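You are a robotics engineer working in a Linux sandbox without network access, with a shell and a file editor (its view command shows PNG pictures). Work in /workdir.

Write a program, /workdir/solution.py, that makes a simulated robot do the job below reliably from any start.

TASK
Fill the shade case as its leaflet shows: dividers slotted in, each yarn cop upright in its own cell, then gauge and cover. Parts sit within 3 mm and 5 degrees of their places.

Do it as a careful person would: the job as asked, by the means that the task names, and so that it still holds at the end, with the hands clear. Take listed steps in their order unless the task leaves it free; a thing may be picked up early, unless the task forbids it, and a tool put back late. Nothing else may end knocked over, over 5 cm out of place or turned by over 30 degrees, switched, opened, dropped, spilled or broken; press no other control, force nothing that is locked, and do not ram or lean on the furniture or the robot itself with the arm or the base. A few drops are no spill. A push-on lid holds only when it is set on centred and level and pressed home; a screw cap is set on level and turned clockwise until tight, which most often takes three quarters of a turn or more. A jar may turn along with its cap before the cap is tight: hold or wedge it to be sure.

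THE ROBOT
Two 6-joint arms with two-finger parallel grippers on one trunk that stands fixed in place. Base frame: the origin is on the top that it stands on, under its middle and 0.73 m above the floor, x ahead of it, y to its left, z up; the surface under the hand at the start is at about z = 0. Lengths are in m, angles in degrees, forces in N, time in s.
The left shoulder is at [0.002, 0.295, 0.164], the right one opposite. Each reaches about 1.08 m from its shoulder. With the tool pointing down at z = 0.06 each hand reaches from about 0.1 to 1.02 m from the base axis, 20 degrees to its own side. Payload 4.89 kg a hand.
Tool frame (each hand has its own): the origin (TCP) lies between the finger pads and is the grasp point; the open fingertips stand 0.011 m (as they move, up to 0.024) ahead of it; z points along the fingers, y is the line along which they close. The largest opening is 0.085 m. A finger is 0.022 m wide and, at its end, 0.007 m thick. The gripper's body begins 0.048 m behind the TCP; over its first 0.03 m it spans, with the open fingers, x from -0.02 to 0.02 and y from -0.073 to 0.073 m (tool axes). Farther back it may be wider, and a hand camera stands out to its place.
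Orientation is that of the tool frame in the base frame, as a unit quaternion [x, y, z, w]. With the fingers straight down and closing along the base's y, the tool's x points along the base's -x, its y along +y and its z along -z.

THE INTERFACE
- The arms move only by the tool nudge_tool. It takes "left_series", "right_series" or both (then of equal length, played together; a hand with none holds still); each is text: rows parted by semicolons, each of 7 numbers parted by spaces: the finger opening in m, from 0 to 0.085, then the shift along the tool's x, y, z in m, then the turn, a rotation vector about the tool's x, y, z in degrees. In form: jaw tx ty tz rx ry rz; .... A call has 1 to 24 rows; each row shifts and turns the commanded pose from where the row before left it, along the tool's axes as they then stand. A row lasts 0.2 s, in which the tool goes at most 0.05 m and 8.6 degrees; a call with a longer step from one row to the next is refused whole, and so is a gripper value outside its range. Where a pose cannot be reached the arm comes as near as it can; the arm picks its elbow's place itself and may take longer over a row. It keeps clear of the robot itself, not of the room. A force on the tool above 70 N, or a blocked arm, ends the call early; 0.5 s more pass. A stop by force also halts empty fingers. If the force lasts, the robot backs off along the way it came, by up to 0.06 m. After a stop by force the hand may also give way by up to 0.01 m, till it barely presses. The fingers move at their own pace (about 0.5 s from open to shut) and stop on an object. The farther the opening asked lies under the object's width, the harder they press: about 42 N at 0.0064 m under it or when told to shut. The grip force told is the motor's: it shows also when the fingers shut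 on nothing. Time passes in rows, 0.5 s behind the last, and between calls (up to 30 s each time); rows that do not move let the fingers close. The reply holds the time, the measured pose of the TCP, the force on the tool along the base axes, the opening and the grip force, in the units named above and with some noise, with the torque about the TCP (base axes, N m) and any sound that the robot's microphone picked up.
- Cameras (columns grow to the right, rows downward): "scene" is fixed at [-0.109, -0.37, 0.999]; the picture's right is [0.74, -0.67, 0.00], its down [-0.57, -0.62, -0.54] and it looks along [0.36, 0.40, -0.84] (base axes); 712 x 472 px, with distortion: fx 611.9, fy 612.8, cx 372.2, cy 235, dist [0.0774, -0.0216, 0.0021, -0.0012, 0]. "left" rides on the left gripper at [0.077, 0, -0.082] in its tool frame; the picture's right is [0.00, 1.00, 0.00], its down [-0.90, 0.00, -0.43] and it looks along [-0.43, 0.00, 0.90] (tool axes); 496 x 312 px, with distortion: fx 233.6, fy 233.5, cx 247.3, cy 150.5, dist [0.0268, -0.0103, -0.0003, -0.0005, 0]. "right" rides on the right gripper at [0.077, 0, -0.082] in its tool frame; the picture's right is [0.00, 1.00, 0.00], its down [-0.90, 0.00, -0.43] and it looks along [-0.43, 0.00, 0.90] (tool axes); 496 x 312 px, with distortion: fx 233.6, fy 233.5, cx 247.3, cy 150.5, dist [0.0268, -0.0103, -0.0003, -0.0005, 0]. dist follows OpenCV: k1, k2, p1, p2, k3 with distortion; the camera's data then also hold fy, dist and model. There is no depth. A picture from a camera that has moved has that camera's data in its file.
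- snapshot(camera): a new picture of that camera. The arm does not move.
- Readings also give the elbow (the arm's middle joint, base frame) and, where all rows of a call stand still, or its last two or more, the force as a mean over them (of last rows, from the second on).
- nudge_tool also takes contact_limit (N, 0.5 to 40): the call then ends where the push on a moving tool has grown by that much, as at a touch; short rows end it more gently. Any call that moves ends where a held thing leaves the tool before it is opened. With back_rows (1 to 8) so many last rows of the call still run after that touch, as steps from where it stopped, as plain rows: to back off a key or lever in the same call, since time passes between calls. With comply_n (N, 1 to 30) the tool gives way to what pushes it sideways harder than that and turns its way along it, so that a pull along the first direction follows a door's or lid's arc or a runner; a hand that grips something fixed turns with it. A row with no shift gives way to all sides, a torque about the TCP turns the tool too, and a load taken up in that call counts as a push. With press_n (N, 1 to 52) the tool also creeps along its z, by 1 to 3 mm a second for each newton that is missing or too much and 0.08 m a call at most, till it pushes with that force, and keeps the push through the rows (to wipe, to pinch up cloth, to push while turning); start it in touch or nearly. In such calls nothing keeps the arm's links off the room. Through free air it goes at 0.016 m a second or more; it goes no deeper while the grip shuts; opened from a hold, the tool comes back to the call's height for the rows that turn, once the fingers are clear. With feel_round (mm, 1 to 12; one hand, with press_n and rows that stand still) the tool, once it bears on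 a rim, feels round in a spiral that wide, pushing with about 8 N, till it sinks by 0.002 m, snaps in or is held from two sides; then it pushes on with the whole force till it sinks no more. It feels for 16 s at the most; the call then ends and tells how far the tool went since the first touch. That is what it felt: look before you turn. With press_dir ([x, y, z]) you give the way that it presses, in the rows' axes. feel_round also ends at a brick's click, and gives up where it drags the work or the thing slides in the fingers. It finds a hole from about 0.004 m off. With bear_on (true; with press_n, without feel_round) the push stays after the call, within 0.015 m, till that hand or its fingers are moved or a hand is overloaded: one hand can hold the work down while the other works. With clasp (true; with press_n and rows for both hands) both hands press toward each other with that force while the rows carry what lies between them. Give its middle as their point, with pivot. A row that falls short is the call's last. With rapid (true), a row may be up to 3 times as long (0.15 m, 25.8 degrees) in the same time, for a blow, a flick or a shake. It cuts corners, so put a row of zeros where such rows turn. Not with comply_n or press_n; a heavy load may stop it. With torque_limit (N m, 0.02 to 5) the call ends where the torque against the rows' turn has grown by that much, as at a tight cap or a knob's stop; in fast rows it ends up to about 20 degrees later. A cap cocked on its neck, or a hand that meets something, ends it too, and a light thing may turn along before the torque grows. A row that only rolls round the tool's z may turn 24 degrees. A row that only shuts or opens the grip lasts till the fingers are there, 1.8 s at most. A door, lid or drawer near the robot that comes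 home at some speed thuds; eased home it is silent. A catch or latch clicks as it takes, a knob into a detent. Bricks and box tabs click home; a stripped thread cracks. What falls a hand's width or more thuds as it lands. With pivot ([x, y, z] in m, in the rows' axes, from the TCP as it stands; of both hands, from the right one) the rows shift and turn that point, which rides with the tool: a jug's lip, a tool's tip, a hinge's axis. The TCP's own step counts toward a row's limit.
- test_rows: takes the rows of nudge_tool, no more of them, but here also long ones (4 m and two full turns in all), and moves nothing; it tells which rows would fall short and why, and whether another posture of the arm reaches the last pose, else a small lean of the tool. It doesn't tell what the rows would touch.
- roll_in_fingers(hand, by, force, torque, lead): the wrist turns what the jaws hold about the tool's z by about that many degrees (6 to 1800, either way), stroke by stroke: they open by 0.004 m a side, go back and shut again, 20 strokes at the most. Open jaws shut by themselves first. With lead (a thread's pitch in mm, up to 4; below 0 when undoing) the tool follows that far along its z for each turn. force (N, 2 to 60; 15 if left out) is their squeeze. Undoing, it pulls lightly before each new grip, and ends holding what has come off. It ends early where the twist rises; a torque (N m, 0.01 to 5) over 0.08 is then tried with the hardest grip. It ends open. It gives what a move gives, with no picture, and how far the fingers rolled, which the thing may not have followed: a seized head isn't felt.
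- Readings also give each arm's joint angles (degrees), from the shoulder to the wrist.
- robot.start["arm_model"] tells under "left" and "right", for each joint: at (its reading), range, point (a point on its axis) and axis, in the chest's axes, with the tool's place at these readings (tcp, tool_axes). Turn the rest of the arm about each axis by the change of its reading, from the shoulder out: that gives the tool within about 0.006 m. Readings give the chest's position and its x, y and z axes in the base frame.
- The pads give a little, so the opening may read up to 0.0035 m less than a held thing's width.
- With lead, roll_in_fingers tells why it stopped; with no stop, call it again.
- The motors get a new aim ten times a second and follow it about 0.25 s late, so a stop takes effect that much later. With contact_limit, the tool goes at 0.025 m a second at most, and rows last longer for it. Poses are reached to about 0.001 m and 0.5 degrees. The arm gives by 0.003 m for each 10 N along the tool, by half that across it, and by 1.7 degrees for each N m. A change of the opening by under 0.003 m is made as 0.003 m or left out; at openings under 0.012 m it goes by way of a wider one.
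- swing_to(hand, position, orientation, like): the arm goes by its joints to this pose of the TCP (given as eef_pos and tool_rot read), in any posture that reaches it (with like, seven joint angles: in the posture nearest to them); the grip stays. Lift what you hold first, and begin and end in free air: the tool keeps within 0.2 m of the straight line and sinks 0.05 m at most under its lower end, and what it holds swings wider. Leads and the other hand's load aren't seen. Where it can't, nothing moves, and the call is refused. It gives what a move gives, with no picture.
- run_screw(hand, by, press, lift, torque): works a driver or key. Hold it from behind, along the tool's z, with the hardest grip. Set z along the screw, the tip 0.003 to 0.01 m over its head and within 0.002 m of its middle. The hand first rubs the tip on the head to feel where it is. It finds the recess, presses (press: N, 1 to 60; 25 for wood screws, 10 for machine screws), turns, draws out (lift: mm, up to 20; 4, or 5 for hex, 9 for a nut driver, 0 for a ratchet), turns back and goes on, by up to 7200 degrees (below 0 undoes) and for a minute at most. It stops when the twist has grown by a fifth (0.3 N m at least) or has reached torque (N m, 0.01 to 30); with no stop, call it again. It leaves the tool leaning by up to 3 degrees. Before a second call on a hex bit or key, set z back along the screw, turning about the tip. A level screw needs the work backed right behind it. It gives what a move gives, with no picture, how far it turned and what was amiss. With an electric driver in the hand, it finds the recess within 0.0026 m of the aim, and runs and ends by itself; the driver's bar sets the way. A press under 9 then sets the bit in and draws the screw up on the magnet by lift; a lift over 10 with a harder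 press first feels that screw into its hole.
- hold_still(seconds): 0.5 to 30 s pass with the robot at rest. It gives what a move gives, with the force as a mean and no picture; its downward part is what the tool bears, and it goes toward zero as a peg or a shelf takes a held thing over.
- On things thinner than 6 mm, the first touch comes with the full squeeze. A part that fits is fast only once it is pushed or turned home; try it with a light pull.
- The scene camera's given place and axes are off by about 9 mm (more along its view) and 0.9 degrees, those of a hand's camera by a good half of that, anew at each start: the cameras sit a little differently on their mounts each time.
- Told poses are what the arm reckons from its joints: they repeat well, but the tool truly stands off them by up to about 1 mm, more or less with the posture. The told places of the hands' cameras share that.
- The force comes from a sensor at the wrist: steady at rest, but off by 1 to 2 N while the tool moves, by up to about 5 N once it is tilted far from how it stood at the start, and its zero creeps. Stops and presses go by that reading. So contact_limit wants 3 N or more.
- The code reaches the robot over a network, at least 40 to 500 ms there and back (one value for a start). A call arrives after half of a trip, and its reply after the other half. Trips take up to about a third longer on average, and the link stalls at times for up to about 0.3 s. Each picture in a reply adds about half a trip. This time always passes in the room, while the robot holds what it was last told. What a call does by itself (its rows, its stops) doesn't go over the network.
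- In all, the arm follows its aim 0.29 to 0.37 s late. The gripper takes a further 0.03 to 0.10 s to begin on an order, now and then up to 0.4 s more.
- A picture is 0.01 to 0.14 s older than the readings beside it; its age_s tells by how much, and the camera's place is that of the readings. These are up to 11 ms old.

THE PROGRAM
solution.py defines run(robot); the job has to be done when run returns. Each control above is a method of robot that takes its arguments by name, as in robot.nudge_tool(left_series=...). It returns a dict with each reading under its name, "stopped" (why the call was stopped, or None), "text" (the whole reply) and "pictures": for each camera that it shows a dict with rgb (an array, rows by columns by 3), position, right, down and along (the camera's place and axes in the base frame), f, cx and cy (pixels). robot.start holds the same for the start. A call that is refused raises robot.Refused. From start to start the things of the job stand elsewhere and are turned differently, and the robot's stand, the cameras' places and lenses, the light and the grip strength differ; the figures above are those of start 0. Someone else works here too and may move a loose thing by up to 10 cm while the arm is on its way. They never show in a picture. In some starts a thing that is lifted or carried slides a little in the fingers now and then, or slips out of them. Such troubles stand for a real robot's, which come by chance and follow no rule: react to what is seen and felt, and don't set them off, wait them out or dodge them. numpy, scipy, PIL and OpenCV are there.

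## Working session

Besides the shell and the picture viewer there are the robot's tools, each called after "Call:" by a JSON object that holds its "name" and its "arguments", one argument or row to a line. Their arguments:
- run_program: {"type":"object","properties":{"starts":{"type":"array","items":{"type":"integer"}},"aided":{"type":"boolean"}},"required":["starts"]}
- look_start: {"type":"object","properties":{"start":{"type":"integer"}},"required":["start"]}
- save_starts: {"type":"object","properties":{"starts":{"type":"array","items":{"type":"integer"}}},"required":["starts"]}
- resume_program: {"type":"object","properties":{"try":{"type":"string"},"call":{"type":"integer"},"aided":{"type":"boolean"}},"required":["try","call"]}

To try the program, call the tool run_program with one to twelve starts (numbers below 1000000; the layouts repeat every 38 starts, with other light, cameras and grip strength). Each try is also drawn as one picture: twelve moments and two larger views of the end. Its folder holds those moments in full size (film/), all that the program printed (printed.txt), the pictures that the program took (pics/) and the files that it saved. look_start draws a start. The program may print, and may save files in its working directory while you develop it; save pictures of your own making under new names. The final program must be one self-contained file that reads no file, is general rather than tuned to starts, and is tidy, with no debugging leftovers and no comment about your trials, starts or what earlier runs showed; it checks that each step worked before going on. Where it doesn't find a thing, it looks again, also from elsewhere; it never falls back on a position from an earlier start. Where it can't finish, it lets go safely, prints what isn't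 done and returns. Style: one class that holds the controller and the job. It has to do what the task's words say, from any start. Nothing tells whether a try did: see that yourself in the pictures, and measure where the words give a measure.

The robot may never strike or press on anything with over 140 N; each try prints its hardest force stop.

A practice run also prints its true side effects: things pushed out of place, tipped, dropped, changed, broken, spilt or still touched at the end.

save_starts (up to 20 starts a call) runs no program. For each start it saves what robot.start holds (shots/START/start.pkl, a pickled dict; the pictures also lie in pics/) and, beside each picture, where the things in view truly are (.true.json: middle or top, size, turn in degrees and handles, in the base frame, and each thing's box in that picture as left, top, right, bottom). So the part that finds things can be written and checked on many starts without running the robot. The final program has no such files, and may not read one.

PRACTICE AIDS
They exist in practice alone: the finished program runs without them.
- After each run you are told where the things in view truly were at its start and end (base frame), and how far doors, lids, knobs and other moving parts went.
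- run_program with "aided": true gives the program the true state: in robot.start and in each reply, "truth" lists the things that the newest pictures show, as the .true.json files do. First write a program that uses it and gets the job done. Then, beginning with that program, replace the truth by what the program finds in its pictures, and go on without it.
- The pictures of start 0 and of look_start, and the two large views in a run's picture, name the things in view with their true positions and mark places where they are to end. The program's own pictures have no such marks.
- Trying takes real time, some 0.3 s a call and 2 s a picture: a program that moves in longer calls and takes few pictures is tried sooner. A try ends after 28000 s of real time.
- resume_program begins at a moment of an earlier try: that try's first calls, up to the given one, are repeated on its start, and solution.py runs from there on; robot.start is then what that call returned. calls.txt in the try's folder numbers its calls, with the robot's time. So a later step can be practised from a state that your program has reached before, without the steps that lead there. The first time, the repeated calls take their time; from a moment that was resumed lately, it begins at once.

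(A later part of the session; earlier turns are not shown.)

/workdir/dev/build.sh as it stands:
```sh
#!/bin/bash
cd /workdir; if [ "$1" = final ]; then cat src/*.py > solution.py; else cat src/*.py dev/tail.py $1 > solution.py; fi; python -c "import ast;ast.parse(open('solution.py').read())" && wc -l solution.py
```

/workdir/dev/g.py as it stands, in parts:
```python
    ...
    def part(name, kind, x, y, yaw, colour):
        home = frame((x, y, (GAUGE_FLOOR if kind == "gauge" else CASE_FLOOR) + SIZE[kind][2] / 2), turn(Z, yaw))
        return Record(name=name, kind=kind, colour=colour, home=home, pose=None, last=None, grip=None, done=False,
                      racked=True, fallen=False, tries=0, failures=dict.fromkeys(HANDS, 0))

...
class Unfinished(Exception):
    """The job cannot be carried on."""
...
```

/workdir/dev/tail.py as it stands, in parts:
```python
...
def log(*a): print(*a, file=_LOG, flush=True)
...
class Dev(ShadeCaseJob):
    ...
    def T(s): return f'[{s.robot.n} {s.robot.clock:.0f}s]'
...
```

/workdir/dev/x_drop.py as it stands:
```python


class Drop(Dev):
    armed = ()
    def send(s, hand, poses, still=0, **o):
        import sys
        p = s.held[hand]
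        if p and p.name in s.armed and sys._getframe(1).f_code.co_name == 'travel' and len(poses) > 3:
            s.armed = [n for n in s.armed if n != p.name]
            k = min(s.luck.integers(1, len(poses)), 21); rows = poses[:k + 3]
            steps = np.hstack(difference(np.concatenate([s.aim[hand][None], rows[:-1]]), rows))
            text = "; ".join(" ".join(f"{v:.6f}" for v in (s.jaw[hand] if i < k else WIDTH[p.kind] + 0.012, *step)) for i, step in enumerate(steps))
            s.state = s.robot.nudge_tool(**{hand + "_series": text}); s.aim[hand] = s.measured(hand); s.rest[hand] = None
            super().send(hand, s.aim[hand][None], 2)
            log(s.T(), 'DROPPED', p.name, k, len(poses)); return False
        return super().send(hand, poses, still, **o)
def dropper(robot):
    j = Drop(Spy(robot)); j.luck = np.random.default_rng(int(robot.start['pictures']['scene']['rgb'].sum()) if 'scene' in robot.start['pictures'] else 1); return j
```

```bash
cd /workdir; cat src/70_track.py dev/tail.py
```

```text
    # ------------------------------------------------------------ keeping track of the parts

    def calibrate(self):
        """Finds the case and, on it, how each camera truly sits on its hand."""
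        for attempt in range(6):
            view = self.look("right", np.array([0.35, 0.0, 0.03]) + self.random.normal(0, 0.04, 3) * [1, 1, 0] * (attempt > 0),
                             (-0.05, -0.05, 0.45))
            self.case = find_case(view) if view else None
            if self.case is not None:
                break
        else:
            raise Unfinished("the case was not found")
        for hand in HANDS[::-1]:
            fits = []
            for attempt in range(3):
                offsets = CASE_VIEWS @ turn(Z, 50 * attempt) * [1, 1 if hand == "right" else -1, 1]
                views = self.looks(hand, [(self.case[:3, 3] + 0.03 * Z, *sight) for sight in zip(offsets, CASE_PANS)])
                fits += [fit_case_and_mount(views, self.case @ level_shift(self.random.normal(0, [0.003, 0.003, 0, 0.01])),
                                            nudged(self.random.normal(0, [0.003] * 3 + [0.005] * 3)))
                         for _ in range(30 * (len(views) > 3))]
                share, case, mount = max(fits, key=lambda fit: fit[0], default=(0, None, None))
                if share > 0.68:
                    break
            if share < 0.55:
                raise Unfinished(f"the {hand} camera could not be calibrated")
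            self.case, self.mount[hand] = case, mount

    def survey(self):
        """Looks over the whole bench and finds all the parts."""
        views = []
        for hand in HANDS:
            views += self.looks(hand, [(self.case[:3, 3] + (x, y, 0.03), offset) for x, y, offset in BENCH_VIEWS[hand]])
        self.identify(views, np.repeat(self.case[:2, 3], 2) + BENCH)
        self.find_missing()

    def find_missing(self):
        """Looks, from more and more places, for the parts whose places are not known."""
        for attempt in range(8):
            missing = [part for part in self.parts if part.pose is None]
            if not missing:
                return
            if missing[0].last is not None and attempt < 5:
                spots, reach = [missing[0].last[:3, 3] * [1, 1, 0]] * 3, 0.14 + 0.04 * attempt
            else:
                spots = grid(*np.linspace(BENCH[::2], BENCH[1::2], 7)[1::2].T, [0]) + self.case[:3, 3]
                reach = 0.2
            views = self.either_looks([(spot + self.random.normal(0, 0.015 * min(attempt, 3), 3) * [1, 1, 0] + 0.03 * Z,
                                        turn(Z, 120 * number + 70 * attempt) @ (0.11, 0, 0.25 + 0.02 * min(attempt, 3)))
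                                       for number, spot in enumerate(spots)], attempt % 3 == 2)
            if views:
                area = np.stack([np.min(spots, 0)[:2] - reach, np.max(spots, 0)[:2] + reach], 1).ravel()
                self.identify(views, area, attempt > 0)
                for part in missing:
                    if part.pose is None and part.kind != "cop" and (attempt > 1 or not part.racked):
                        self.find_fallen(views, part, area + [-0.15, 0.15] * 2)
        missing = [part.name for part in self.parts if part.pose is None]
        if missing:
            raise Unfinished("not found: " + ", ".join(missing))

    def identify(self, views, area, thorough=False):
        """Searches an area in the pictures for the parts whose places are not known."""
        def missing(kind):
            return [part for part in self.parts if part.kind == kind and part.pose is None and (part.racked or kind == "cop")]

        def accept(part, fit):
            if fit.tried > 25 and distance_to(self.solids()[5:], fit.pose[:3, 3]) > (0.012 if part.kind == "cop" else 0.002):
                flipped = part.kind != "cop" and fit.pose[:3, 0] @ (Y if part.last is None else part.last[:3, 0]) < 0
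                pose = fit.pose @ HALF_TURN if flipped else fit.pose
                part.pose = settled(part.kind, self.case, pose) if part.kind == "cop" else pose
                part.last = part.pose if part.last is None else part.last

        for part in missing("cover"):
            fit = fit_part(views, part, find_cover(views, area, self.solids()[2:]), LEVEL, self.solids()[2:])
            if fit.share > 0.55:
                accept(part, fit)
        if missing("long") + missing("short"):
            for kind, pose in find_dividers(views, area, self.solids()[2:] + [solid(self.case, (0.19, 0.22, 0.09))]):
                fit = fit_part(views, Record(kind=kind, fallen=False), pose, LEVEL, self.solids()[2:])
                if fit.share > 0.6 and missing(kind):
                    accept(missing(kind)[0], fit)
        for kind, anyhow in [("cop", False), ("gauge", False)] + [("cop", True)] * thorough:
            found = [candidate for part in missing(kind) for candidate in self.candidates(views, part, area, anyhow)]
            for mark, part, fit in sorted(found, key=lambda candidate: -candidate[0]):
                if part.pose is None and mark > LEAST[kind][2] and fit.share > LEAST[kind][1]:
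                    accept(part, fit)

    def find_fallen(self, views, part, area):
        """Searches an area for a plate or the cover in any pose, then makes sure of it with pictures from all round."""
        def search(pictures, within):
            for other in self.parts:
                if other.pose is not None and other.colour in LOOK_ALIKES[part.colour]:
                    for view in pictures:
                        paint_out(view, part.colour, other)
            return fit_fallen(pictures, part, within, solids)

        part.fallen, solids, tried = True, self.solids()[2:], [np.full(3, np.inf)]
        for rough in search(views, area):
            spot = rough.pose[:3, 3]
            if rough.mark < 0.15 or len(tried) > 2 or np.linalg.norm(spot - tried, axis=1).min() < 0.05:
                continue
            tried.append(spot)
            offset = np.array([0.13, 0, 0.28 if part.kind == "cover" else 0.19]) @ turn(Z, self.random.uniform(0, 60))
            near = self.either_looks([(spot, turn(Z, yaw) @ offset) for yaw in range(0, 360, 60)])
            if len(near) > 2:
                fit = search(near, np.repeat(spot[:2], 2) + np.multiply([-1, 1, -1, 1], SIZE[part.kind][0] / 2 + 0.07))[0]
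                pose, clear = (fit.pose, 1) if part.kind == "cover" else right_way_up(near, part, fit.pose, solids)
                if fit.mark > 0.22 and (clear > 0.06 or part.kind == "gauge"):
                    part.pose = pose
                    return
        part.fallen = False

    def candidates(self, views, part, area, anyhow):
        """Where a cop or the gauge may be, at rest on the bench or else anyhow, as (mark, part, fit)."""
        solids = self.solids()[2:]
        spread = [0.004] * 3 + [0.1] * 3 if anyhow else [0.004, 0.004, 0.001] + [0.03] * 3 if part.kind == "cop" else LEVEL
        for height in (0.03, 0.06, 0.09) if anyhow else (0.032,):
            for spot in colour_spots(views, part, height, area, solids, 2 if anyhow else 5):
                near = [shape for shape in solids[3:] if distance_to([shape], spot) < 0.035]
                options = list(poses_anyhow(views, part, spot, near) if anyhow else poses_at_rest(views, part, self.case, spot, near))
                for score, pose in options:
                    if score > max(LEAST[part.kind][0], max(option[0] for option in options) - 0.12):
                        fit = fit_part(views, part, pose, spread, solids)
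                        if self.fits_shade(views, part, fit.pose):
                            yield score * fit.share, part, fit

    @staticmethod
    def fits_shade(views, part, pose):
        """Tells white, grey and black apart, which differ in lightness alone."""
        low, high = {"white": (0.1, 9), "grey": (-0.6, 0.1), "black": (-9, -0.6)}.get(part.colour, (None, None))
        return low is None or low < lightness(views, pose) < high

    def confirm(self, views, part):
        """Measures a part anew where it is thought to be; tells whether it is there."""
        solids = self.solids(part)[2:]
        propped = 0.05 < abs(part.pose[2, 2]) < 0.99
        spread = [0.004, 0.004, 0.003, 0.1, 0.1, 0.1] if propped else [0.004, 0.004, 0.0003, 0.002, 0.002, 0.06]
        fit = fit_part(views, part, part.pose, spread, solids, rounds=((8, 4), (0, 3), (0, 2)))
        if part.kind == "cop" and part.pose[2, 2] < 0.99 and fit.share < 0.8:
            reverse = fit_part(views, part, fit.pose @ frame(axes=turn(X, 180)), spread, solids, rounds=((8, 4), (0, 3), (0, 2)))
            fit = reverse if reverse.share > fit.share + 0.2 else fit
        there = fit.tried > 15 and fit.share > 0.45
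        if there and part.kind == "cop":
            there = scores(views, part, fit.pose[None], solids)[0][0] > 0.2
        if there:
            part.pose = part.last = fit.pose
        return there

    def check_around(self, view, centre):
        """Forgets the places of the loose cops near a point that the picture shows to be gone."""
        for part in self.parts:
            if part.kind == "cop" and part.pose is not None and not part.done and np.linalg.norm(part.pose[:3, 3] - centre) < 0.2:
                score, worth = scores([view], part, part.pose[None], self.solids(part)[2:])
                if worth[0] > 0.7 and score[0] < 0.08:
                    part.pose = None

    def case_in(self, views, solids=()):
        """The case's pose as these pictures show it, which takes out the arm's small errors in that posture."""
        solids = self.solids()[len(FIXTURES):] + list(solids)
        values, met, _ = fit_edges(views, lambda view, pose: case_edges(view, pose, solids),
                                   lambda values, view: (self.case @ level_shift(values), view.pose),
                                   [0.001, 0.001, 0.0002, 0.004], ((0, 3), (0, 2), (0, 1.5)))
        return self.case @ level_shift(values) if met > 30 else self.case

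    def verify(self, part):
        """Looks at a divider, the gauge or the cover at its place, and marks it as done if it is all the way down."""
        across = part.pose[:3, 1] * np.sign(part.pose[:3, 1] @ (-1, -1, 0))
        spread = [0.003] * 3 + [0.02] * 3 if part.kind == "cover" else [0.001, 0.0005, 0.004, 0.002, 0.03, 0.003]
        views = []
        for side in (1, -1):
            views += self.either_looks([(part.pose[:3, 3], side * 0.12 * across + (0.26 if part.kind == "cover" else 0.19) * Z)])
            if views:
                home = self.case_in(views) @ part.home
                fit = fit_part(views, part, part.pose, spread, self.solids(part)[2:], home[:3, :3])
                there = fit.tried > 15 and fit.share > 0.45
                if there and fit.pose[2, 3] - home[2, 3] < 0.002 and fit.pose[2, 2] > np.cos(np.radians(2)):
                    part.done = True
                    return
        part.pose = fit.pose if views and there else None

    def measure_cops(self):
        """How far each cop stands from the middle of its cell: None without its tip in sight, and not done without its yarn."""
        views = self.looks("right", [(self.case[:3, 3] + 0.06 * Z, offset) for offset in CASE_VIEWS])
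        if len(views) < 3:
            raise Unfinished("the case could not be looked over")
        self.case, offsets = self.case_in(views), {}
        for part in self.parts:
            if part.kind == "cop":
                home = self.case @ part.home
                fit = fit_part(views, part, home, [0.003, 0.003, 0.0002, 0.001, 0.001, 0.01], self.solids(part)[2:],
                               rounds=((3, 3), (0, 2), (0, 1.5)))
                seen = fit.tried > 15 and fit.share > 0.5
                part.pose, offsets[part.name] = (fit.pose, (fit.pose - home)[:3, 3]) if seen else (home, None)
                part.done = seen or scores(views, part, home[None], self.solids(part)[2:])[0][0] > 0.15
        return offsets


# ======================= dev only
import pickle, time, functools, os, traceback
np.set_printoptions(suppress=True, precision=1, linewidth=220)
_LOG = open('log.txt', 'w')
def log(*a): print(*a, file=_LOG, flush=True)
_fit_part = fit_part
LASTFIT = [None]
def fit_part(*a, **k):
    LASTFIT[0] = _fit_part(*a, **k); return LASTFIT[0]
FALLS = []; _fit_fallen = fit_fallen; _rwu = right_way_up
def fit_fallen(*a):
    r = _fit_fallen(*a); FALLS.append(f'm{r[0].mark:.2f}'); return r
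def right_way_up(*a):
    r = _rwu(*a); FALLS.append(f'c{r[1]:.2f}'); return r
def _lean(g): return np.degrees(np.arctan2(g[0, 2], -g[2, 2]))
class Spy:
    def __init__(s, robot): s.r = robot; s.Refused = robot.Refused; s.start = robot.start; s.n = 0; s.truth = []; s.clock = 0
    def __getattr__(s, name):
        def call(**k):
            s.n += 1
            try: r = getattr(s.r, name)(**k)
            except s.r.Refused as e: log('   REFUSED', str(e)[:200]); raise
            s.clock = r.get('clock', s.clock)
            if name == 'snapshot': s.truth = r.get('truth', [])
            t = r['text']
            if r['stopped'] and 'changed by as much' not in r['stopped']: log('   STOP', s.n, r['stopped'][:200])
            for line in t.split('\n'):
                if 'sound' in line.lower() or 'thud' in line.lower() or 'click' in line.lower(): log('   SOUND', s.n, line[:150])
            return r
        return call
class Dev(ShadeCaseJob):
    nview = 0; verbose = False
    def T(s): return f'[{s.robot.n} {s.robot.clock:.0f}s]'
    def err(s, part, pose):
        key = {'cop': f'{part.colour} yarn', 'long': 'long div', 'short': 'short div', 'gauge': 'gauge', 'cover': 'cover'}[part.kind]
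        c = [t for t in s.robot.truth if key in t['name']]
        if not c or pose is None: return ''
        t = min(c, key=lambda t: np.linalg.norm(pose[:3, 3] - t['centre']))
        return f"err{(pose[:3, 3] - t['centre']) * 1e3} tilt{t['tilt']}/{np.degrees(np.arccos(np.clip(pose[2, 2], -1, 1))):.0f}"
    def F(s): f = LASTFIT[0]; return f'sh{f.share:.2f}/{f.tried}'
    def snap(s, hand):
        v = super().snap(hand); s.nview += 1; v.n = s.nview
        d = {k: getattr(v, k) for k in ('rgb', 'told', 'tool', 'focal', 'centre', 'dist', 'robot', 'pose', 'n')}
        d.update(hand=hand, case=s.case, truth=s.robot.truth, parts=[vars(p).copy() for p in s.parts], racks=[vars(r) for r in s.racks], held=s.held[hand] and s.held[hand].name)
        pickle.dump(d, open(f'v{s.nview:03d}.pkl', 'wb')); return v
    def calibrate(s):
        super().calibrate(); log(s.T(), 'case', s.case[:3, 3] * 1e3, f'{np.degrees(s.case[1, 0]):.2f}', [np.r_[s.mount[h][:3, 3] * 1e3] for h in HANDS])
    def identify(s, views, area, *a):
        m = [p for p in s.parts if p.pose is None]; t = time.process_time(); super().identify(views, area, *a)
        log(s.T(), f'identify v{views[0].n}-{views[-1].n} cpu{time.process_time() - t:.0f}', 'missing:', [p.name for p in m if p.pose is None],
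            *([f'{p.name} {p.pose[:3, 3] * 1e3} z{p.pose[2, 2]:.2f}' for p in m if p.pose is not None] if len(m) < 6 else []))
    def plan(s, part, home=True):
        t = time.process_time(); p = super().plan(part, home)
        log(s.T(), 'PLAN', part.name, part.pose[:3, 3] * 1e3, [f'{q.hand} {q.to} {'w%.0f ' % (1e3 * wider(part.kind, q.grip)) * (q.to == 'pass')}lean{_lean(q.grip):.0f} cost{q.cost:.1f}' for q in p[:1]], f'cpu{time.process_time() - t:.1f}'); return p
    def send(s, hand, poses, still=0, **o):
        r = super().send(hand, poses, still, **o)
        if not r:
            import sys; f = sys._getframe(1); names = []
            while f and len(names) < 4:
                if f.f_code.co_name not in names: names.append(f.f_code.co_name)
                f = f.f_back
            if names[1] not in ('set_down', 'level'):
                log('   SHORT', '<'.join(names), (s.state['stopped'] or '')[:60], 'left', (poses[-1] - s.measured(hand))[:3, 3] * 1e3, 'q', np.degrees(s.joints(hand)).round(), 'F', s.state[hand + '_wrist_force'])
        return r
    def travel(s, hand, goal):
        r = super().travel(hand, goal)
        if not r: log('   travel failed', hand, s.T())
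        return r
    def confirm(s, views, part):
        p = part.pose; r = super().confirm(views, part)
        log(f'   confirm v{views[-1].n}', part.name, bool(r), s.F(), 'moved', (LASTFIT[0].pose - p)[:3, 3] * 1e3, s.err(part, LASTFIT[0].pose)); return r
    def check_around(s, view, centre):
        b = [p for p in s.parts if p.pose is not None]; super().check_around(view, centre)
        for p in b:
            if p.pose is None: log('   GONE', p.name)
    def pick(s, part, plan):
        r = super().pick(part, plan); log('   pick', r, r and f'w{s.opening(r) * 1e3:.1f} lean{_lean(part.grip):.0f}'); return r
    def measure_grip(s, view, part):
        g = part.grip; r = super().measure_grip(view, part); n = inverse(view.tool) @ LASTFIT[0].pose
        n = part.grip; log(f'   grip v{view.n}', bool(r), s.F(), (n - g)[:3, 3] * 1e3, f'{_lean(n) - _lean(g):.1f}', s.err(part, view.tool @ part.grip)); return r
    def set_down(s, hand, way):
        r = super().set_down(hand, way); log('   down', bool(r), (s.measured(hand) - way[2])[:3, 3] * 1e3); return r
    def slot_in(s, hand, part, target):
        n = s.robot.n; s.verbose = (part, target); r = super().slot_in(hand, part, target); s.verbose = False
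        log('   slot', r, 'calls', s.robot.n - n, (s.measured(hand) @ part.grip - target)[:3, 3] * 1e3); return r
    def wrench(s, hand):
        w = super().wrench(hand)
        if s.verbose:
            import sys; L = sys._getframe(1).f_locals
            if 'place' in L and 'unloaded' in L and 'step' in L:
                f, t = (w - L['unloaded']).reshape(2, 3); m = L['mouth']; t = t + np.cross((s.measured(hand) - m)[:3, 3], f)
                sh, ro = difference(m, s.measured(hand) @ s.verbose[0].grip @ frame(-SIZE[s.verbose[0].kind][2] / 2 * Z) @ (np.eye(4) if s.verbose[0].grip[0, 0] > 0 else HALF_TURN))
                log('      .', L['place'] * 1e3, 'is', np.linalg.pinv(L['to_pose']) @ np.r_[sh, np.radians(ro)] * 1e3, 'load', np.r_[f @ m[:3, :3], t @ m[:3, :3]] @ L['to_pose'])
        return w
    def verify(s, part):
        super().verify(part); p = LASTFIT[0].pose
        log(f'   verify v{s.nview}', part.name, bool(part.done), s.F(), (p - s.case @ part.home)[:3, 3] * 1e3, s.err(part, p))
    def measure_cops(s):
        c = s.case; o = super().measure_cops()
        log(s.T(), f'MEASURE v{s.nview} case', (s.case - c)[:2, 3] * 1e3, *[f'{k[:3]} ' + ('None' if v is None else f'{v[0] * 1e3:.1f},{v[1] * 1e3:.1f}') for k, v in o.items()]); return o
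    def pinch(s, part, goal, yaw):
        r = super().pinch(part, goal, yaw); log('   pinch', part.name, yaw, bool(r)); return r
    def level(s, hand, part):
        g = part.grip; super().level(hand, part); log('   LEVEL', (part.grip - g)[:3, 3] * 1e3)
    def find_fallen(s, views, part, area):
        t = time.process_time(); super().find_fallen(views, part, area)
        log(s.T(), f'FALLEN v{views[0].n}-{s.nview}', part.name, FALLS, None if part.pose is None else part.pose[:3, 3] * 1e3, s.err(part, part.pose), f'cpu{time.process_time() - t:.0f}'); FALLS.clear()
    def hand_over(s, giver, part):
        r = super().hand_over(giver, part); log(s.T(), 'HANDOVER', giver, r); return r
    def holding(s, hand):
        p = s.held[hand]; r = super().holding(hand)
        if p and not r: log(s.T(), 'LOST', p.name, f'w{s.opening(hand) * 1e3:.1f} at', p.last[:3, 3] * 1e3)
        return r
SAVED = None
def run(robot):
    j = Dev(Spy(robot))
    if SAVED:
        import base64; d = pickle.loads(base64.b64decode(SAVED)); j.case, j.mount, j.racks = d['case'], d['mount'], [Record(**r) for r in d['racks']]
        for p, q in zip(j.parts, d['parts']): p.__dict__.update({k: v for k, v in q.items() if k not in ('home', 'colour')})
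        j.calibrate = j.survey = lambda: None
        for h in HANDS: j.jaw[h] = min(j.opening(h), OPEN)
        j.trued = d['skip']
    try: j.run()
    except Exception: log(traceback.format_exc()); print(traceback.format_exc()[-300:])
    if j.robot.truth and j.case is not None:
        T = {}
        for t, off in (((-0.26, -0.13, 0.05), (0.05, 0, 0.17)), ((-0.2, -0.2, 0.05), (0.05, 0.04, 0.17)), ((0, 0, 0.05), (0, 0, 0.3))):
            j.look('right', j.case[:3, 3] + t, off) or j.look('left', j.case[:3, 3] + t, off)
            T.update({(t['name'], tuple(np.round(t['centre'], 2)) if 'div' in t['name'] else 0): t for t in j.robot.truth})
        j.park('right'); j.park('left')
        L = [t for t in T.values() if 'long div' in t['name']]; S = [t for t in T.values() if 'short div' in t['name']]
        if L and S:
            C = frame(np.mean([t['centre'] for t in L + S], 0) * [1, 1, 0], j.case[:3, :3]); out = []
            for p in j.parts:
                key = {'cop': f'{p.colour} yarn', 'long': 'long div', 'short': 'short div', 'gauge': 'gauge', 'cover': 'cover'}[p.kind]
                h = (C @ p.home)[:3, 3]; m = [t for t in T.values() if key in t['name']]
                t = min(m, key=lambda t: np.linalg.norm(h - t['centre'])) if m else None
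                if t is None: out.append(p.name + ' unseen')
                elif p.kind in ('gauge', 'cover') or np.linalg.norm(h - t['centre']) > 0.0022 or t['tilt'] > 2:
                    out.append(f"{p.name} {(t['centre'] - h) * 1e3} tilt{t['tilt']} yaw{t['yaw']}")
            log('AUDIT', [(t['centre'], t['yaw']) for t in T.values() if 'case' in t['name']], (j.case - C)[:3, 3] * 1e3, f'{np.degrees(j.case[1, 0]):.2f}', *out)
    log(j.T(), 'END', [p.name for p in j.parts if not p.done])
```

```bash
cd /workdir/dev; cat > /tmp/x3.py <<'EOF'

def run(robot):
    j = dropper(robot)
    j.armed = [j.luck.choice(['back long divider', 'front long divider']), j.luck.choice(['left short divider', 'middle short divider', 'right short divider'])]
    adv = j.advance
    def advance(part):
        if part.kind == 'cop': raise Unfinished('test over')
        adv(part)
    j.advance = advance
    try: j.run()
    except Exception: log(traceback.format_exc()); print(traceback.format_exc()[-300:])
    log(j.T(), 'END', [p.name for p in j.parts if not p.done and p.kind in ('long', 'short')])
EOF
cat x_drop.py /tmp/x3.py > /tmp/x.py; ./build.sh /tmp/x.py; cat dg.py; ls ../runs | tail -5
```

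```text
2132 solution.py
import sys,glob,re
# digest: only what was unusual
pat=sys.argv[1]; upto=sys.argv[2] if len(sys.argv)>2 else None
for d in sorted(glob.glob(f'/workdir/runs/{pat}'),key=lambda f:int(f.split('start')[1])):
    print('==',d.split('/')[-1]); name=''; last=''; rep=0; pin=0
    for l in open(d+'/log.txt'):
        l=l.rstrip()
        if l.startswith('      .'): continue
        m=re.search(r'^(\[\d+).*PLAN (.*?) \[',l)
        if m:
            name=m.group(2); call=m.group(1)
            if upto and upto in name: break
            continue
        if 'pinch' in l and 'True' in l: pin+=1; continue
        if 'MEASURE' in l:
            v=[(k,x) for k,x in re.findall(r'(\w\w\w) (None|-?\d\.\d,-?\d\.\d)',l)]
            l=l.split('case')[0]+f'pinches{pin} '+' '.join(f'{k}{x}' for k,x in v if x=='None' or sum(float(a)**2 for a in x.split(','))>3.24); pin=0
        elif re.search(r'identify v12-',l) and 'missing: []' in l: continue
        elif re.search(r'case \[',l): continue
        elif re.search(r'(confirm|down|verify|grip).*True',l):
            m=re.search(r'sh(\d\.\d\d)',l)
            if not (m and float(m.group(1))<0.55): continue
        elif re.search(r'slot True calls (\d\d) ',l) and int(re.search(r'calls (\d+)',l).group(1))<50: continue
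        elif re.search(r'pick (right|left)',l): continue
        l=re.sub(r'\s+',' ',l).replace('[ ','[')
        if l.startswith(' '): l=f'{call} {name[:14]}:'+l.replace(name,'')
        key=re.sub(r'[-\d. ]+','',l)
        if key==last: rep+=1; continue
        if rep: print(f'   (x{rep})')
        rep=0; last=key; print(l[:170])
027_start48
027_start51
027_start55
027_start66
027_start71
```

```bash
cd /workdir; cat src/50_motion.py
```

```text
class Unfinished(Exception):
    """The job cannot be carried on."""


class ShadeCaseJob:
    """Drives the two arms, keeps track of the parts on the bench and fills the case."""

    def __init__(self, robot):
        self.robot = robot
        self.state = robot.start
        self.random = np.random.default_rng(0)
        self.aim = {hand: self.measured(hand) for hand in HANDS}
        self.jaw = {hand: OPEN for hand in HANDS}
        self.held = {hand: None for hand in HANDS}
        self.rest = {hand: None for hand in HANDS}
        self.mount = {hand: np.eye(4) for hand in HANDS}
        self.case = None
        self.parts = parts_in_order()
        self.racks = []
        self.trued = False
        self.barred = {hand: [np.full(3, np.inf)] for hand in HANDS}

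    # ------------------------------------------------------------ moving

    def measured(self, hand):
        return frame(self.state[hand + "_eef_pos"], Rotation.from_quat(self.state[hand + "_tool_rot"]).as_matrix())

    def joints(self, hand):
        return np.radians(np.delete(self.state[hand + "_joint angles"], 2))

    def opening(self, hand):
        return self.state[hand + "_width"]

    def send(self, hand, poses, still=0, **options):
        """Plays poses as rows, then stands still for some rows; tells whether all of them ran."""
        poses = np.concatenate([poses, np.repeat(poses[-1:], still, 0)])
        for rows in np.array_split(poses, -(-len(poses) // 24)):
            steps = np.hstack(difference(np.concatenate([self.aim[hand][None], rows[:-1]]), rows))
            text = "; ".join(" ".join(f"{value:.6f}" for value in (self.jaw[hand], *step)) for step in steps)
            try:
                self.state = self.robot.nudge_tool(**{hand + "_series": text}, **options)
            except self.robot.Refused:
                return False
            ended = self.state["stopped"] or not close(rows[-1], self.measured(hand), 0.008, 4)
            self.aim[hand], self.rest[hand] = self.measured(hand) if ended else rows[-1], None
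            if ended:
                self.barred[hand] += [] if self.state["stopped"] else [wrist_of(rows[-1])]
                return False
        return True

    def straight(self, hand, goal, step=0.025, **options):
        shift, rotation = difference(self.aim[hand], goal)
        count = int(max(np.linalg.norm(shift) / step, np.linalg.norm(rotation) / 6)) + 1
        return self.send(hand, between(self.aim[hand], goal, np.arange(1, count + 1) / count), **options)

    def position(self, hand, goal):
        """Takes the tool, in free air, to a pose as exactly as it goes."""
        for _ in range(3):
            if not self.straight(hand, goal, still=1):
                return False
            shift, rotation = difference(goal, self.measured(hand))
            if np.abs(shift).max() < 0.0005 and np.abs(rotation).max() < 0.3:
                break
            self.aim[hand] = self.measured(hand)
        return True

    def set_jaw(self, hand, opening):
        self.jaw[hand] = opening
        self.send(hand, self.aim[hand][None], still=1)

    def travel(self, hand, goal):
        """Takes the arm to these joint angles by a way that is clear of everything; tells whether it got there."""
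        corners = None if np.isnan(goal).any() else self.route(hand, goal)
        if corners is None:
            return False
        legs = []
        for way in map(joint_line, corners, corners[1:]):
            poses = arm_shape(hand, way)[0]
            shift, rotation = difference(poses[:-1], poses[1:])
            rows = np.r_[0, np.cumsum(np.maximum(np.linalg.norm(shift, axis=1) / 0.045, np.linalg.norm(rotation, axis=1) / 8))]
            marks = np.interp(np.linspace(0, rows[-1] + 2, int(rows[-1]) + 4)[1:], [0, 1.5, rows[-1] + 1.0, rows[-1] + 2],
                              [0, min(0.5, rows[-1] / 3), max(rows[-1] - 0.2, rows[-1] / 2), rows[-1]])
            legs.append(np.stack([np.interp(marks, rows, angles) for angles in way.T], 1))
        self.aim[hand] = self.measured(hand)
        return self.send(hand, arm_shape(hand, np.concatenate(legs))[0], still=2)

    def route(self, hand, goal):
        """The corners, as joint angles, of a way from here to the goal that keeps clear of everything, or None."""
        ends, load = np.stack([self.joints(hand), goal]), self.held[hand]
        spheres = hand_spheres(max(self.opening(hand), self.jaw[hand]))
        spheres = np.r_[spheres, carried(load.grip, hull(load.kind))] if load else spheres
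        solids, other = self.solids(load), self.other_arm(hand)

        def margins(joints):
            moving, room = self.clearance(hand, joints, spheres, solids)
            return np.stack([room, gap_between(moving, other) - 0.012, (moving[..., 2] - moving[..., 3]).min(-1) - CLEAR + 0.01], 1)

        def free(joints):
            gone = np.linalg.norm(arm_shape(hand, joints)[0][:, :3, 3] - end_poses[:, None, :3, 3], axis=-1)
            needed = np.minimum((at_ends[:, None] + gone[..., None] * [0.1, 0.1, 0.5]).min(0), 0.015) - 0.004
            return (margins(joints) > needed).all(1)

        def reaches(a, b):
            return free(joint_line(a, b)[::5]).all() and free(joint_line(a, b)).all()

        def grow(tree, towards):
            branch = min(tree, key=lambda branch: np.linalg.norm((branch[-1] - towards) * JOINT_WEIGHTS))
            line = joint_line(branch[-1], towards)
            blocked = next((k for k in range(0, len(line), 6) if not free(line[k:k + 6]).all()), None)
            if blocked != 0:
                tree.append(branch + [towards if blocked is None else line[blocked - 2]])
            return blocked is None

        end_poses, at_ends = arm_shape(hand, ends)[0], margins(ends)
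        raised = [joints_for(hand, frame(height * Z) @ end_poses) for height in (0.03, 0.07, 0.15)]
        for detour in [[]] + [[pair[side]] for pair in raised[:2] for side in (0, 1)] + [list(pair) for pair in raised]:
            corners = [ends[0], *detour, ends[1]]
            if np.isfinite(corners).all() and all(map(reaches, corners, corners[1:])):
                return corners
        trees = [[ends[0]]], [[ends[1]]]
        for count in range(400):
            near, far = trees[count % 2], trees[1 - count % 2]
            swing, size = self.random.normal(0, 0.35, 6), len(near)
            swing[3:] += [swing[1] + swing[2], 0, 0]
            middle = ends[0] + (ends[1] - ends[0]) * self.random.uniform(0, 1, 6)
            grow(near, np.clip(middle + swing + (RESTS[0] - middle) * self.random.uniform(0, 0.5) * [0, 1, 1, 1, 1, 0], JOINT_LOW, JOINT_HIGH))
            if len(near) > size and grow(far, near[-1][-1]):
                rest, corners = trees[0][-1] + trees[1][-1][-2::-1], [ends[0]]
                while len(rest) > 1:
                    rest = rest[next(k for k in range(len(rest) - 1, 0, -1) if k == 1 or reaches(rest[0], rest[k])):]
                    corners.append(rest[0])
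                return corners
        return None

    def body(self, hand, joints=None):
        """The spheres that fill an arm and its hand, as they stand or at other joint angles."""
        tool, links = arm_shape(hand, self.joints(hand) if joints is None else joints)
        return np.concatenate([links, carried(tool, hand_spheres(self.opening(hand)))])

    def other_arm(self, hand, joints=None):
        """The spheres of the other arm, and of what it holds, that this one has to keep clear of."""
        other = other_hand(hand)
        spheres, load = self.body(other, joints), joints is None and self.held[other]
        spheres[:8, 3] += BASE_MARGIN
        return np.r_[spheres, carried(self.measured(other) @ load.grip, hull(load.kind))] if load else spheres

    def clearance(self, hand, joints, spheres, solids):
        """For rows of joint angles: the spheres that move, and how far they stay from the solids, the post and the arm itself."""
        tool, links = arm_shape(hand, joints)
        moving = np.concatenate([links[:, 8:], carried(tool, spheres)], 1)
        own = gap_between(moving[:, 20:], links[:, :16]) - 0.027
        room = distance_to(solids, moving[..., :3]) - moving[..., 3]
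        room[:, 21:23] -= WRIST_MARGIN
        elbow = gap_between(links[:, 19:20], POST) - ELBOW_MARGIN
        return moving, np.min([own, elbow, gap_between(moving, POST) - 0.003, room.min(1)], 0)

    def solids(self, ignore=None):
        """Everything on and round the bench that the arms have to keep clear of."""
        if self.case is None:
            return [solid(frame((0.5, 0, 0)), (2, 2, 0.24)), solid(frame((0.5, -1.02, 0)), (2, 1, 2)),
                    solid(frame((1.2, 0, 0)), (1, 2, 2)), solid(frame((0.68, 0, 0)), (0.3, 0.7, 0.6))]
        loose = [part for part in self.parts if part.pose is not None and part is not ignore]
        return fixtures(self.case) + self.racks + [shape for part in loose for shape in shapes(part.kind, part.pose, 0.006 * part.done)]

    def rests(self, hand):
        """The places where an arm can wait, as indices into RESTS; the one where it is comes first."""
        free = self.clearance(hand, RESTS, hand_spheres(OPEN), self.solids())[1] > 0.015
        return sorted(np.flatnonzero(free), key=lambda index: index != self.rest[hand])

    def park(self, hand, rest=None):
        """Takes an arm out of the way; tells whether it got there."""
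        for index in self.rests(hand) if rest is None else [rest]:
            if self.rest[hand] == index or self.travel(hand, RESTS[index]):
                self.rest[hand] = index
                return True
        return False

    def go(self, hand, pose, rest):
        """Travels to a tool pose, with the other arm waiting at that rest."""
        other = other_hand(hand)
        return ((self.park(other, rest) or (not self.held[hand] and self.park(hand) and self.park(other, rest)))
                and self.travel(hand, joints_for(hand, pose)))

    # ------------------------------------------------------------ looking

    def snap(self, hand):
        """A picture from a hand's camera, with all that is needed to measure in it."""
        picture = self.robot.snapshot(camera=hand)["pictures"][hand]
        axes = Rotation.from_matrix(np.transpose([picture[name] for name in ("right", "down", "along")])).as_matrix()
        tool = self.measured(hand)
        view = Record(rgb=np.asarray(picture["rgb"]), told=frame(tool[:3, 3] + tool[:3, :3] @ CAMERA_AT, axes), tool=tool,
                      focal=np.array([picture["f"], picture.get("fy", picture["f"])]),
                      centre=np.array([picture["cx"], picture["cy"]]), dist=np.array(picture.get("dist", [0.0] * 5)),
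                      robot=np.concatenate([POST] + [self.body(side) for side in HANDS]))
        view.pose = view.told @ self.mount[hand]
        prepare(view, self.case, self.solids()[2:] if self.case is not None else ())
        return view

    def look(self, hand, target, offset, pan=0):
        """A picture with target pan degrees from its middle, from as near to target + offset as can be, or None."""
        self.park(other_hand(hand))
        self.jaw[hand] = OPEN
        distance, wanted = np.linalg.norm(offset), -unit(np.asarray(offset, float))
        sights = unit(wanted + np.r_[np.zeros((1, 3)), self.random.normal(0, 0.22, (40, 3))])
        sights, rolls = np.repeat(sights, 18, 0), np.tile(np.arange(0, 360, 20), len(sights))
        flat = unit(np.cross(sights, turn(Z, rolls) @ X))
        axes = np.stack([np.cross(flat, sights), flat, sights], -1) @ turn(X, pan) @ turn(Y, 30)
        joints = joints_for(hand, frame(target - distance * sights - axes @ CAMERA_AT, axes))
        cost = 4 * np.arccos(np.clip(sights @ wanted, -1, 1)) + 0.5 * np.arccos(np.clip(-axes[:, 2, 2], -1, 1)) \
            + 0.3 * np.abs(joints - self.joints(hand)).max(1)
        order = np.array([index for index in np.argsort(cost) if np.isfinite(cost[index])][:300], int)
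        if not len(order):
            return None
        moving, room = self.clearance(hand, joints[order], hand_spheres(OPEN), self.solids())
        lines = target - np.linspace(0.1, 0.8, 8)[:, None] * distance * sights[order][:, None]
        lines = np.concatenate([lines, np.full(lines.shape[:2] + (1,), 0.02)], -1)
        other = self.other_arm(hand)
        good = np.min([gap_between(lines, arm_shape(hand, joints[order])[1][:, :28]), gap_between(lines, other), room - 0.012,
                       gap_between(moving, other) - 0.025, (moving[..., 2] - moving[..., 3]).min(1) - CLEAR], 0) > 0
        for index in order[good][:3]:
            if self.travel(hand, joints[index]):
                return self.snap(hand)
        return None

    def looks(self, hand, sights):
        """The pictures that can be had of these sights, each given as for look."""
        return [view for view in (self.look(hand, *sight) for sight in sights) if view]

    def either_looks(self, sights, swap=False):
        """The same, each picture by the nearer hand or else by the other one; swap turns that order round."""
        views = []
        for target, offset in sights:
            first = HANDS[int(target[1] > 0.15) ^ swap]
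            views += self.looks(first, [(target, offset)]) or self.looks(other_hand(first), [(target, offset)])
        return views
```

Call:
{"name": "run_program", "arguments": {
  "starts": [0,2,22,19,31,24],
  "aided": true
}}

```text
start 0: the program ran to its end; ended at 1119 s after 552 calls; force stops 0; side effects: none; picture: runs/028_start0/film.png
truly, at the start (base frame, m): long divider middle [0.225, 0.37, 0.026], turned -90.0 degrees; long divider middle [0.275, 0.37, 0.026], turned -90.0 degrees; short divider middle [0.42, -0.07, 0.026], turned 0.0 degrees; short divider middle [0.42, -0.11, 0.026], turned 0.0 degrees; short divider middle [0.42, -0.15, 0.026], turned 0.0 degrees; red yarn cop middle [0.402, -0.405, 0.018], turned -1.0 degrees; pink yarn cop middle [0.202, -0.013, 0.044], turned 88.0 degrees; orange yarn cop middle [0.491, -0.263, 0.044], turned -149.0 degrees; yellow yarn cop middle [0.434, -0.221, 0.044], turned -90.0 degrees; green yarn cop middle [0.28, -0.339, 0.044], turned 48.0 degrees; teal yarn cop middle [0.375, -0.276, 0.044], turned -100.0 degrees; blue yarn cop middle [0.296, -0.084, 0.044], turned 159.0 degrees; purple yarn cop middle [0.229, -0.272, 0.044], turned 177.0 degrees; white yarn cop middle [0.524, 0.003, 0.044], turned 31.0 degrees; grey yarn cop middle [0.298, -0.157, 0.044], turned -118.0 degrees; brown yarn cop middle [0.498, -0.203, 0.044], turned -12.0 degrees
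truly, at the end (base frame, m): long divider middle [0.33, 0.089, 0.032], turned -90.0 degrees; long divider middle [0.379, 0.089, 0.032], turned -90.0 degrees; short divider middle [0.42, -0.07, 0.026], turned 0.0 degrees; short divider middle [0.42, -0.11, 0.026], turned 0.0 degrees; short divider middle [0.267, 0.141, 0.064], turned -90.0 degrees; red yarn cop middle [0.402, -0.405, 0.018], turned -1.0 degrees; pink yarn cop middle [0.202, -0.013, 0.044], turned 88.0 degrees; orange yarn cop middle [0.491, -0.263, 0.044], turned -148.0 degrees; yellow yarn cop middle [0.434, -0.221, 0.044], turned -90.0 degrees; green yarn cop middle [0.28, -0.339, 0.044], turned 48.0 degrees; teal yarn cop middle [0.375, -0.276, 0.044], turned -100.0 degrees; blue yarn cop middle [0.296, -0.084, 0.044], turned 160.0 degrees; purple yarn cop middle [0.229, -0.272, 0.044], turned 177.0 degrees; white yarn cop middle [0.524, 0.003, 0.044], turned 31.0 degrees; grey yarn cop middle [0.298, -0.157, 0.044], turned -118.0 degrees; brown yarn cop middle [0.498, -0.203, 0.044], turned -12.0 degrees
Stopped: the left short divider could not be set down.
Not done: left short divider, middle short divider, right short divider, red cop, pink cop, orange cop, yellow cop, green cop, teal cop, blue cop, purple cop, white cop, grey cop, brown cop, black cop, gauge, cover.

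start 2: the program ran to its end; ended at 743 s after 394 calls; force stops 0; side effects: none; picture: runs/028_start2/film.png
truly, at the start (base frame, m): long divider middle [0.225, 0.32, 0.026], turned -90.0 degrees; long divider middle [0.275, 0.32, 0.026], turned -90.0 degrees; short divider middle [0.42, -0.12, 0.026], turned 0.0 degrees; short divider middle [0.42, -0.16, 0.026], turned 0.0 degrees; short divider middle [0.42, -0.2, 0.026], turned 0.0 degrees; red yarn cop middle [0.493, -0.072, 0.044], turned 53.0 degrees; pink yarn cop middle [0.415, -0.253, 0.044], turned -74.0 degrees; orange yarn cop middle [0.195, -0.352, 0.044], turned -169.0 degrees; yellow yarn cop middle [0.443, -0.446, 0.018], turned -3.0 degrees; green yarn cop middle [0.274, -0.258, 0.044], turned -61.0 degrees; teal yarn cop middle [0.505, -0.366, 0.044], turned -175.0 degrees; blue yarn cop middle [0.354, -0.277, 0.044], turned 109.0 degrees; purple yarn cop middle [0.124, -0.018, 0.018], turned 91.0 degrees; white yarn cop middle [0.227, -0.125, 0.044], turned 161.0 degrees; grey yarn cop middle [0.207, 0.127, 0.044], turned 106.0 degrees; brown yarn cop middle [0.492, -0.26, 0.044], turned -23.0 degrees
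truly, at the end (base frame, m): long divider middle [0.329, 0.04, 0.032], turned -90.0 degrees; long divider middle [0.379, 0.04, 0.032], turned -90.0 degrees; short divider middle [0.354, 0.04, 0.032], turned 0.0 degrees; short divider middle [0.354, -0.01, 0.032], turned 0.0 degrees; short divider middle [0.354, 0.091, 0.032], turned 0.0 degrees; red yarn cop middle [0.493, -0.072, 0.044], turned 53.0 degrees; pink yarn cop middle [0.415, -0.253, 0.044], turned -74.0 degrees; orange yarn cop middle [0.195, -0.352, 0.044], turned -169.0 degrees; yellow yarn cop middle [0.443, -0.446, 0.018], turned -3.0 degrees; green yarn cop middle [0.274, -0.258, 0.044], turned -61.0 degrees; teal yarn cop middle [0.505, -0.366, 0.044], turned -175.0 degrees; blue yarn cop middle [0.354, -0.277, 0.044], turned 109.0 degrees; purple yarn cop middle [0.124, -0.018, 0.018], turned 91.0 degrees; white yarn cop middle [0.227, -0.125, 0.044], turned 161.0 degrees; grey yarn cop middle [0.207, 0.127, 0.044], turned 106.0 degrees; brown yarn cop middle [0.492, -0.26, 0.044], turned -23.0 degrees
Stopped: test over.
Not done: red cop, pink cop, orange cop, yellow cop, green cop, teal cop, blue cop, purple cop, white cop, grey cop, brown cop, black cop, gauge, cover.

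start 22: the program ran to its end; ended at 786 s after 396 calls; force stops 0; side effects: none; picture: runs/028_start22/film.png
truly, at the start (base frame, m): long divider middle [0.225, 0.32, 0.026], turned -90.0 degrees; long divider middle [0.275, 0.32, 0.026], turned -90.0 degrees; short divider middle [0.42, -0.12, 0.026], turned 0.0 degrees; short divider middle [0.42, -0.16, 0.026], turned 0.0 degrees; short divider middle [0.42, -0.2, 0.026], turned 0.0 degrees; red yarn cop middle [0.522, -0.281, 0.044], turned 92.0 degrees; pink yarn cop middle [0.202, -0.117, 0.044], turned -146.0 degrees; orange yarn cop middle [0.464, -0.445, 0.018], turned -2.0 degrees; yellow yarn cop middle [0.504, -0.072, 0.044], turned -114.0 degrees; green yarn cop middle [0.302, -0.19, 0.044], turned -117.0 degrees; teal yarn cop middle [0.316, -0.277, 0.044], turned -69.0 degrees; blue yarn cop middle [0.19, -0.025, 0.044], turned 4.0 degrees; purple yarn cop middle [0.125, -0.196, 0.018], turned -94.0 degrees; white yarn cop middle [0.19, -0.361, 0.044], turned 106.0 degrees; grey yarn cop middle [0.252, -0.284, 0.044], turned -36.0 degrees; brown yarn cop middle [0.452, -0.321, 0.044], turned 106.0 degrees
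truly, at the end (base frame, m): long divider middle [0.331, 0.04, 0.032], turned -90.0 degrees; long divider middle [0.381, 0.04, 0.032], turned -90.0 degrees; short divider middle [0.356, 0.089, 0.032], turned 0.0 degrees; short divider middle [0.356, -0.01, 0.032], turned 0.0 degrees; short divider middle [0.356, 0.04, 0.032], turned 0.0 degrees; red yarn cop middle [0.522, -0.281, 0.044], turned 92.0 degrees; pink yarn cop middle [0.202, -0.117, 0.044], turned -146.0 degrees; orange yarn cop middle [0.464, -0.445, 0.018], turned -2.0 degrees; yellow yarn cop middle [0.504, -0.072, 0.044], turned -114.0 degrees; green yarn cop middle [0.302, -0.19, 0.044], turned -117.0 degrees; teal yarn cop middle [0.316, -0.277, 0.044], turned -69.0 degrees; blue yarn cop middle [0.19, -0.025, 0.044], turned 5.0 degrees; purple yarn cop middle [0.125, -0.196, 0.018], turned -94.0 degrees; white yarn cop middle [0.19, -0.361, 0.044], turned 106.0 degrees; grey yarn cop middle [0.252, -0.284, 0.044], turned -36.0 degrees; brown yarn cop middle [0.452, -0.321, 0.044], turned 106.0 degrees
Stopped: test over.
Not done: red cop, pink cop, orange cop, yellow cop, green cop, teal cop, blue cop, purple cop, white cop, grey cop, brown cop, black cop, gauge, cover.

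start 19: the program ran to its end; ended at 912 s after 388 calls; force stops 0; side effects: none; picture: runs/028_start19/film.png
truly, at the start (base frame, m): long divider middle [0.225, 0.22, 0.026], turned -90.0 degrees; long divider middle [0.275, 0.22, 0.026], turned -90.0 degrees; short divider middle [0.42, -0.22, 0.026], turned 0.0 degrees; short divider middle [0.42, -0.26, 0.026], turned 0.0 degrees; short divider middle [0.42, -0.3, 0.026], turned 0.0 degrees; red yarn cop middle [0.359, -0.353, 0.044], turned -90.0 degrees; pink yarn cop middle [0.138, -0.13, 0.018], turned -89.0 degrees; orange yarn cop middle [0.14, -0.066, 0.018], turned -90.0 degrees; yellow yarn cop middle [0.257, -0.354, 0.044], turned -16.0 degrees; green yarn cop middle [0.218, -0.213, 0.044], turned -166.0 degrees; teal yarn cop middle [0.483, -0.138, 0.044], turned -133.0 degrees; blue yarn cop middle [0.355, -0.549, 0.018], turned -176.0 degrees; white yarn cop middle [0.487, -0.538, 0.018], turned -180.0 degrees; grey yarn cop middle [0.539, -0.404, 0.044], turned -30.0 degrees; brown yarn cop middle [0.18, -0.551, 0.018], turned -3.0 degrees; black yarn cop middle [0.344, -0.417, 0.044], turned 53.0 degrees
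truly, at the end (base frame, m): long divider middle [0.329, -0.06, 0.032], turned -90.0 degrees; long divider middle [0.379, -0.06, 0.032], turned -90.0 degrees; short divider middle [0.354, -0.06, 0.032], turned 0.0 degrees; short divider middle [0.354, -0.01, 0.032], turned 0.0 degrees; short divider middle [0.354, -0.109, 0.032], turned 0.0 degrees; red yarn cop middle [0.359, -0.353, 0.044], turned -90.0 degrees; pink yarn cop middle [0.138, -0.13, 0.018], turned -89.0 degrees; orange yarn cop middle [0.14, -0.066, 0.018], turned -90.0 degrees; yellow yarn cop middle [0.257, -0.354, 0.044], turned -16.0 degrees; green yarn cop middle [0.218, -0.213, 0.044], turned -166.0 degrees; teal yarn cop middle [0.483, -0.138, 0.044], turned -133.0 degrees; blue yarn cop middle [0.355, -0.549, 0.018], turned -176.0 degrees; purple yarn cop middle [0.197, -0.314, 0.044], turned -31.0 degrees; white yarn cop middle [0.487, -0.538, 0.018], turned -180.0 degrees; grey yarn cop middle [0.539, -0.404, 0.044], turned -30.0 degrees; brown yarn cop middle [0.18, -0.551, 0.018], turned -3.0 degrees
Stopped: test over.
Not done: red cop, pink cop, orange cop, yellow cop, green cop, teal cop, blue cop, purple cop, white cop, grey cop, brown cop, black cop, gauge, cover.

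start 31: the program ran to its end; ended at 715 s after 374 calls; force stops 0; side effects: none; picture: runs/028_start31/film.png
truly, at the start (base frame, m): long divider middle [0.225, 0.32, 0.026], turned -90.0 degrees; long divider middle [0.275, 0.32, 0.026], turned -90.0 degrees; short divider middle [0.42, -0.12, 0.026], turned 0.0 degrees; short divider middle [0.42, -0.16, 0.026], turned 0.0 degrees; short divider middle [0.42, -0.2, 0.026], turned 0.0 degrees; red yarn cop middle [0.536, -0.312, 0.044], turned 161.0 degrees; pink yarn cop middle [0.193, -0.044, 0.044], turned 84.0 degrees; orange yarn cop middle [0.305, -0.455, 0.018], turned 180.0 degrees; yellow yarn cop middle [0.307, -0.196, 0.044], turned -141.0 degrees; green yarn cop middle [0.199, -0.383, 0.044], turned -144.0 degrees; teal yarn cop middle [0.533, -0.219, 0.044], turned -150.0 degrees; blue yarn cop middle [0.188, -0.192, 0.044], turned -92.0 degrees; purple yarn cop middle [0.374, -0.28, 0.044], turned 75.0 degrees; white yarn cop middle [0.434, -0.311, 0.044], turned -21.0 degrees; grey yarn cop middle [0.297, -0.283, 0.044], turned 106.0 degrees; brown yarn cop middle [0.372, -0.385, 0.044], turned -168.0 degrees
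truly, at the end (base frame, m): long divider middle [0.379, 0.04, 0.032], turned -90.0 degrees; long divider middle [0.329, 0.04, 0.032], turned -90.0 degrees; short divider middle [0.354, 0.041, 0.032], turned 0.0 degrees; short divider middle [0.355, 0.091, 0.032], turned 0.0 degrees; short divider middle [0.354, -0.01, 0.032], turned 0.0 degrees; red yarn cop middle [0.536, -0.312, 0.044], turned 161.0 degrees; pink yarn cop middle [0.193, -0.044, 0.044], turned 84.0 degrees; orange yarn cop middle [0.305, -0.455, 0.018], turned 180.0 degrees; yellow yarn cop middle [0.307, -0.196, 0.044], turned -141.0 degrees; green yarn cop middle [0.199, -0.383, 0.044], turned -144.0 degrees; teal yarn cop middle [0.533, -0.219, 0.044], turned -150.0 degrees; blue yarn cop middle [0.188, -0.192, 0.044], turned -92.0 degrees; purple yarn cop middle [0.374, -0.28, 0.044], turned 75.0 degrees; white yarn cop middle [0.434, -0.311, 0.044], turned -21.0 degrees; grey yarn cop middle [0.297, -0.283, 0.044], turned 106.0 degrees; brown yarn cop middle [0.372, -0.385, 0.044], turned -168.0 degrees
Stopped: test over.
Not done: red cop, pink cop, orange cop, yellow cop, green cop, teal cop, blue cop, purple cop, white cop, grey cop, brown cop, black cop, gauge, cover.

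start 24: the program ran to its end; ended at 1746 s after 755 calls; force stops 0; side effects: none; picture: runs/028_start24/film.png
truly, at the start (base frame, m): long divider middle [0.225, 0.27, 0.026], turned -90.0 degrees; long divider middle [0.275, 0.27, 0.026], turned -90.0 degrees; short divider middle [0.42, -0.17, 0.026], turned 0.0 degrees; short divider middle [0.42, -0.21, 0.026], turned 0.0 degrees; short divider middle [0.42, -0.25, 0.026], turned 0.0 degrees; red yarn cop middle [0.37, -0.365, 0.044], turned 176.0 degrees; pink yarn cop middle [0.4, -0.489, 0.018], turned 0.0 degrees; orange yarn cop middle [0.194, -0.009, 0.044], turned 38.0 degrees; yellow yarn cop middle [0.505, -0.396, 0.044], turned -143.0 degrees; green yarn cop middle [0.203, -0.392, 0.044], turned 28.0 degrees; teal yarn cop middle [0.329, -0.496, 0.018], turned 0.0 degrees; blue yarn cop middle [0.191, -0.169, 0.044], turned -111.0 degrees; purple yarn cop middle [0.488, -0.319, 0.044], turned -176.0 degrees; white yarn cop middle [0.269, -0.187, 0.044], turned -115.0 degrees; grey yarn cop middle [0.525, -0.105, 0.044], turned -134.0 degrees; brown yarn cop middle [0.303, -0.322, 0.044], turned -96.0 degrees
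truly, at the end (base frame, m): long divider middle [0.329, -0.011, 0.032], turned -90.0 degrees; long divider middle [0.379, -0.011, 0.032], turned -90.0 degrees; short divider middle [0.354, -0.011, 0.032], turned 0.0 degrees; short divider middle [0.418, -0.187, 0.018], turned 0.0 degrees; short divider middle [0.354, 0.04, 0.032], turned 0.0 degrees; red yarn cop middle [0.37, -0.365, 0.044], turned 176.0 degrees; pink yarn cop middle [0.4, -0.489, 0.018], turned 0.0 degrees; orange yarn cop middle [0.194, -0.009, 0.044], turned 38.0 degrees; yellow yarn cop middle [0.505, -0.396, 0.044], turned -143.0 degrees; green yarn cop middle [0.203, -0.392, 0.044], turned 28.0 degrees; teal yarn cop middle [0.329, -0.496, 0.018], turned 0.0 degrees; blue yarn cop middle [0.191, -0.169, 0.044], turned -111.0 degrees; purple yarn cop middle [0.488, -0.319, 0.044], turned -176.0 degrees; white yarn cop middle [0.269, -0.187, 0.044], turned -115.0 degrees; grey yarn cop middle [0.525, -0.105, 0.044], turned -134.0 degrees; brown yarn cop middle [0.303, -0.322, 0.044], turned -96.0 degrees
Stopped: the right short divider would not stay in its place.
Not done: right short divider, red cop, pink cop, orange cop, yellow cop, green cop, teal cop, blue cop, purple cop, white cop, grey cop, brown cop, black cop, gauge, cover.
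```

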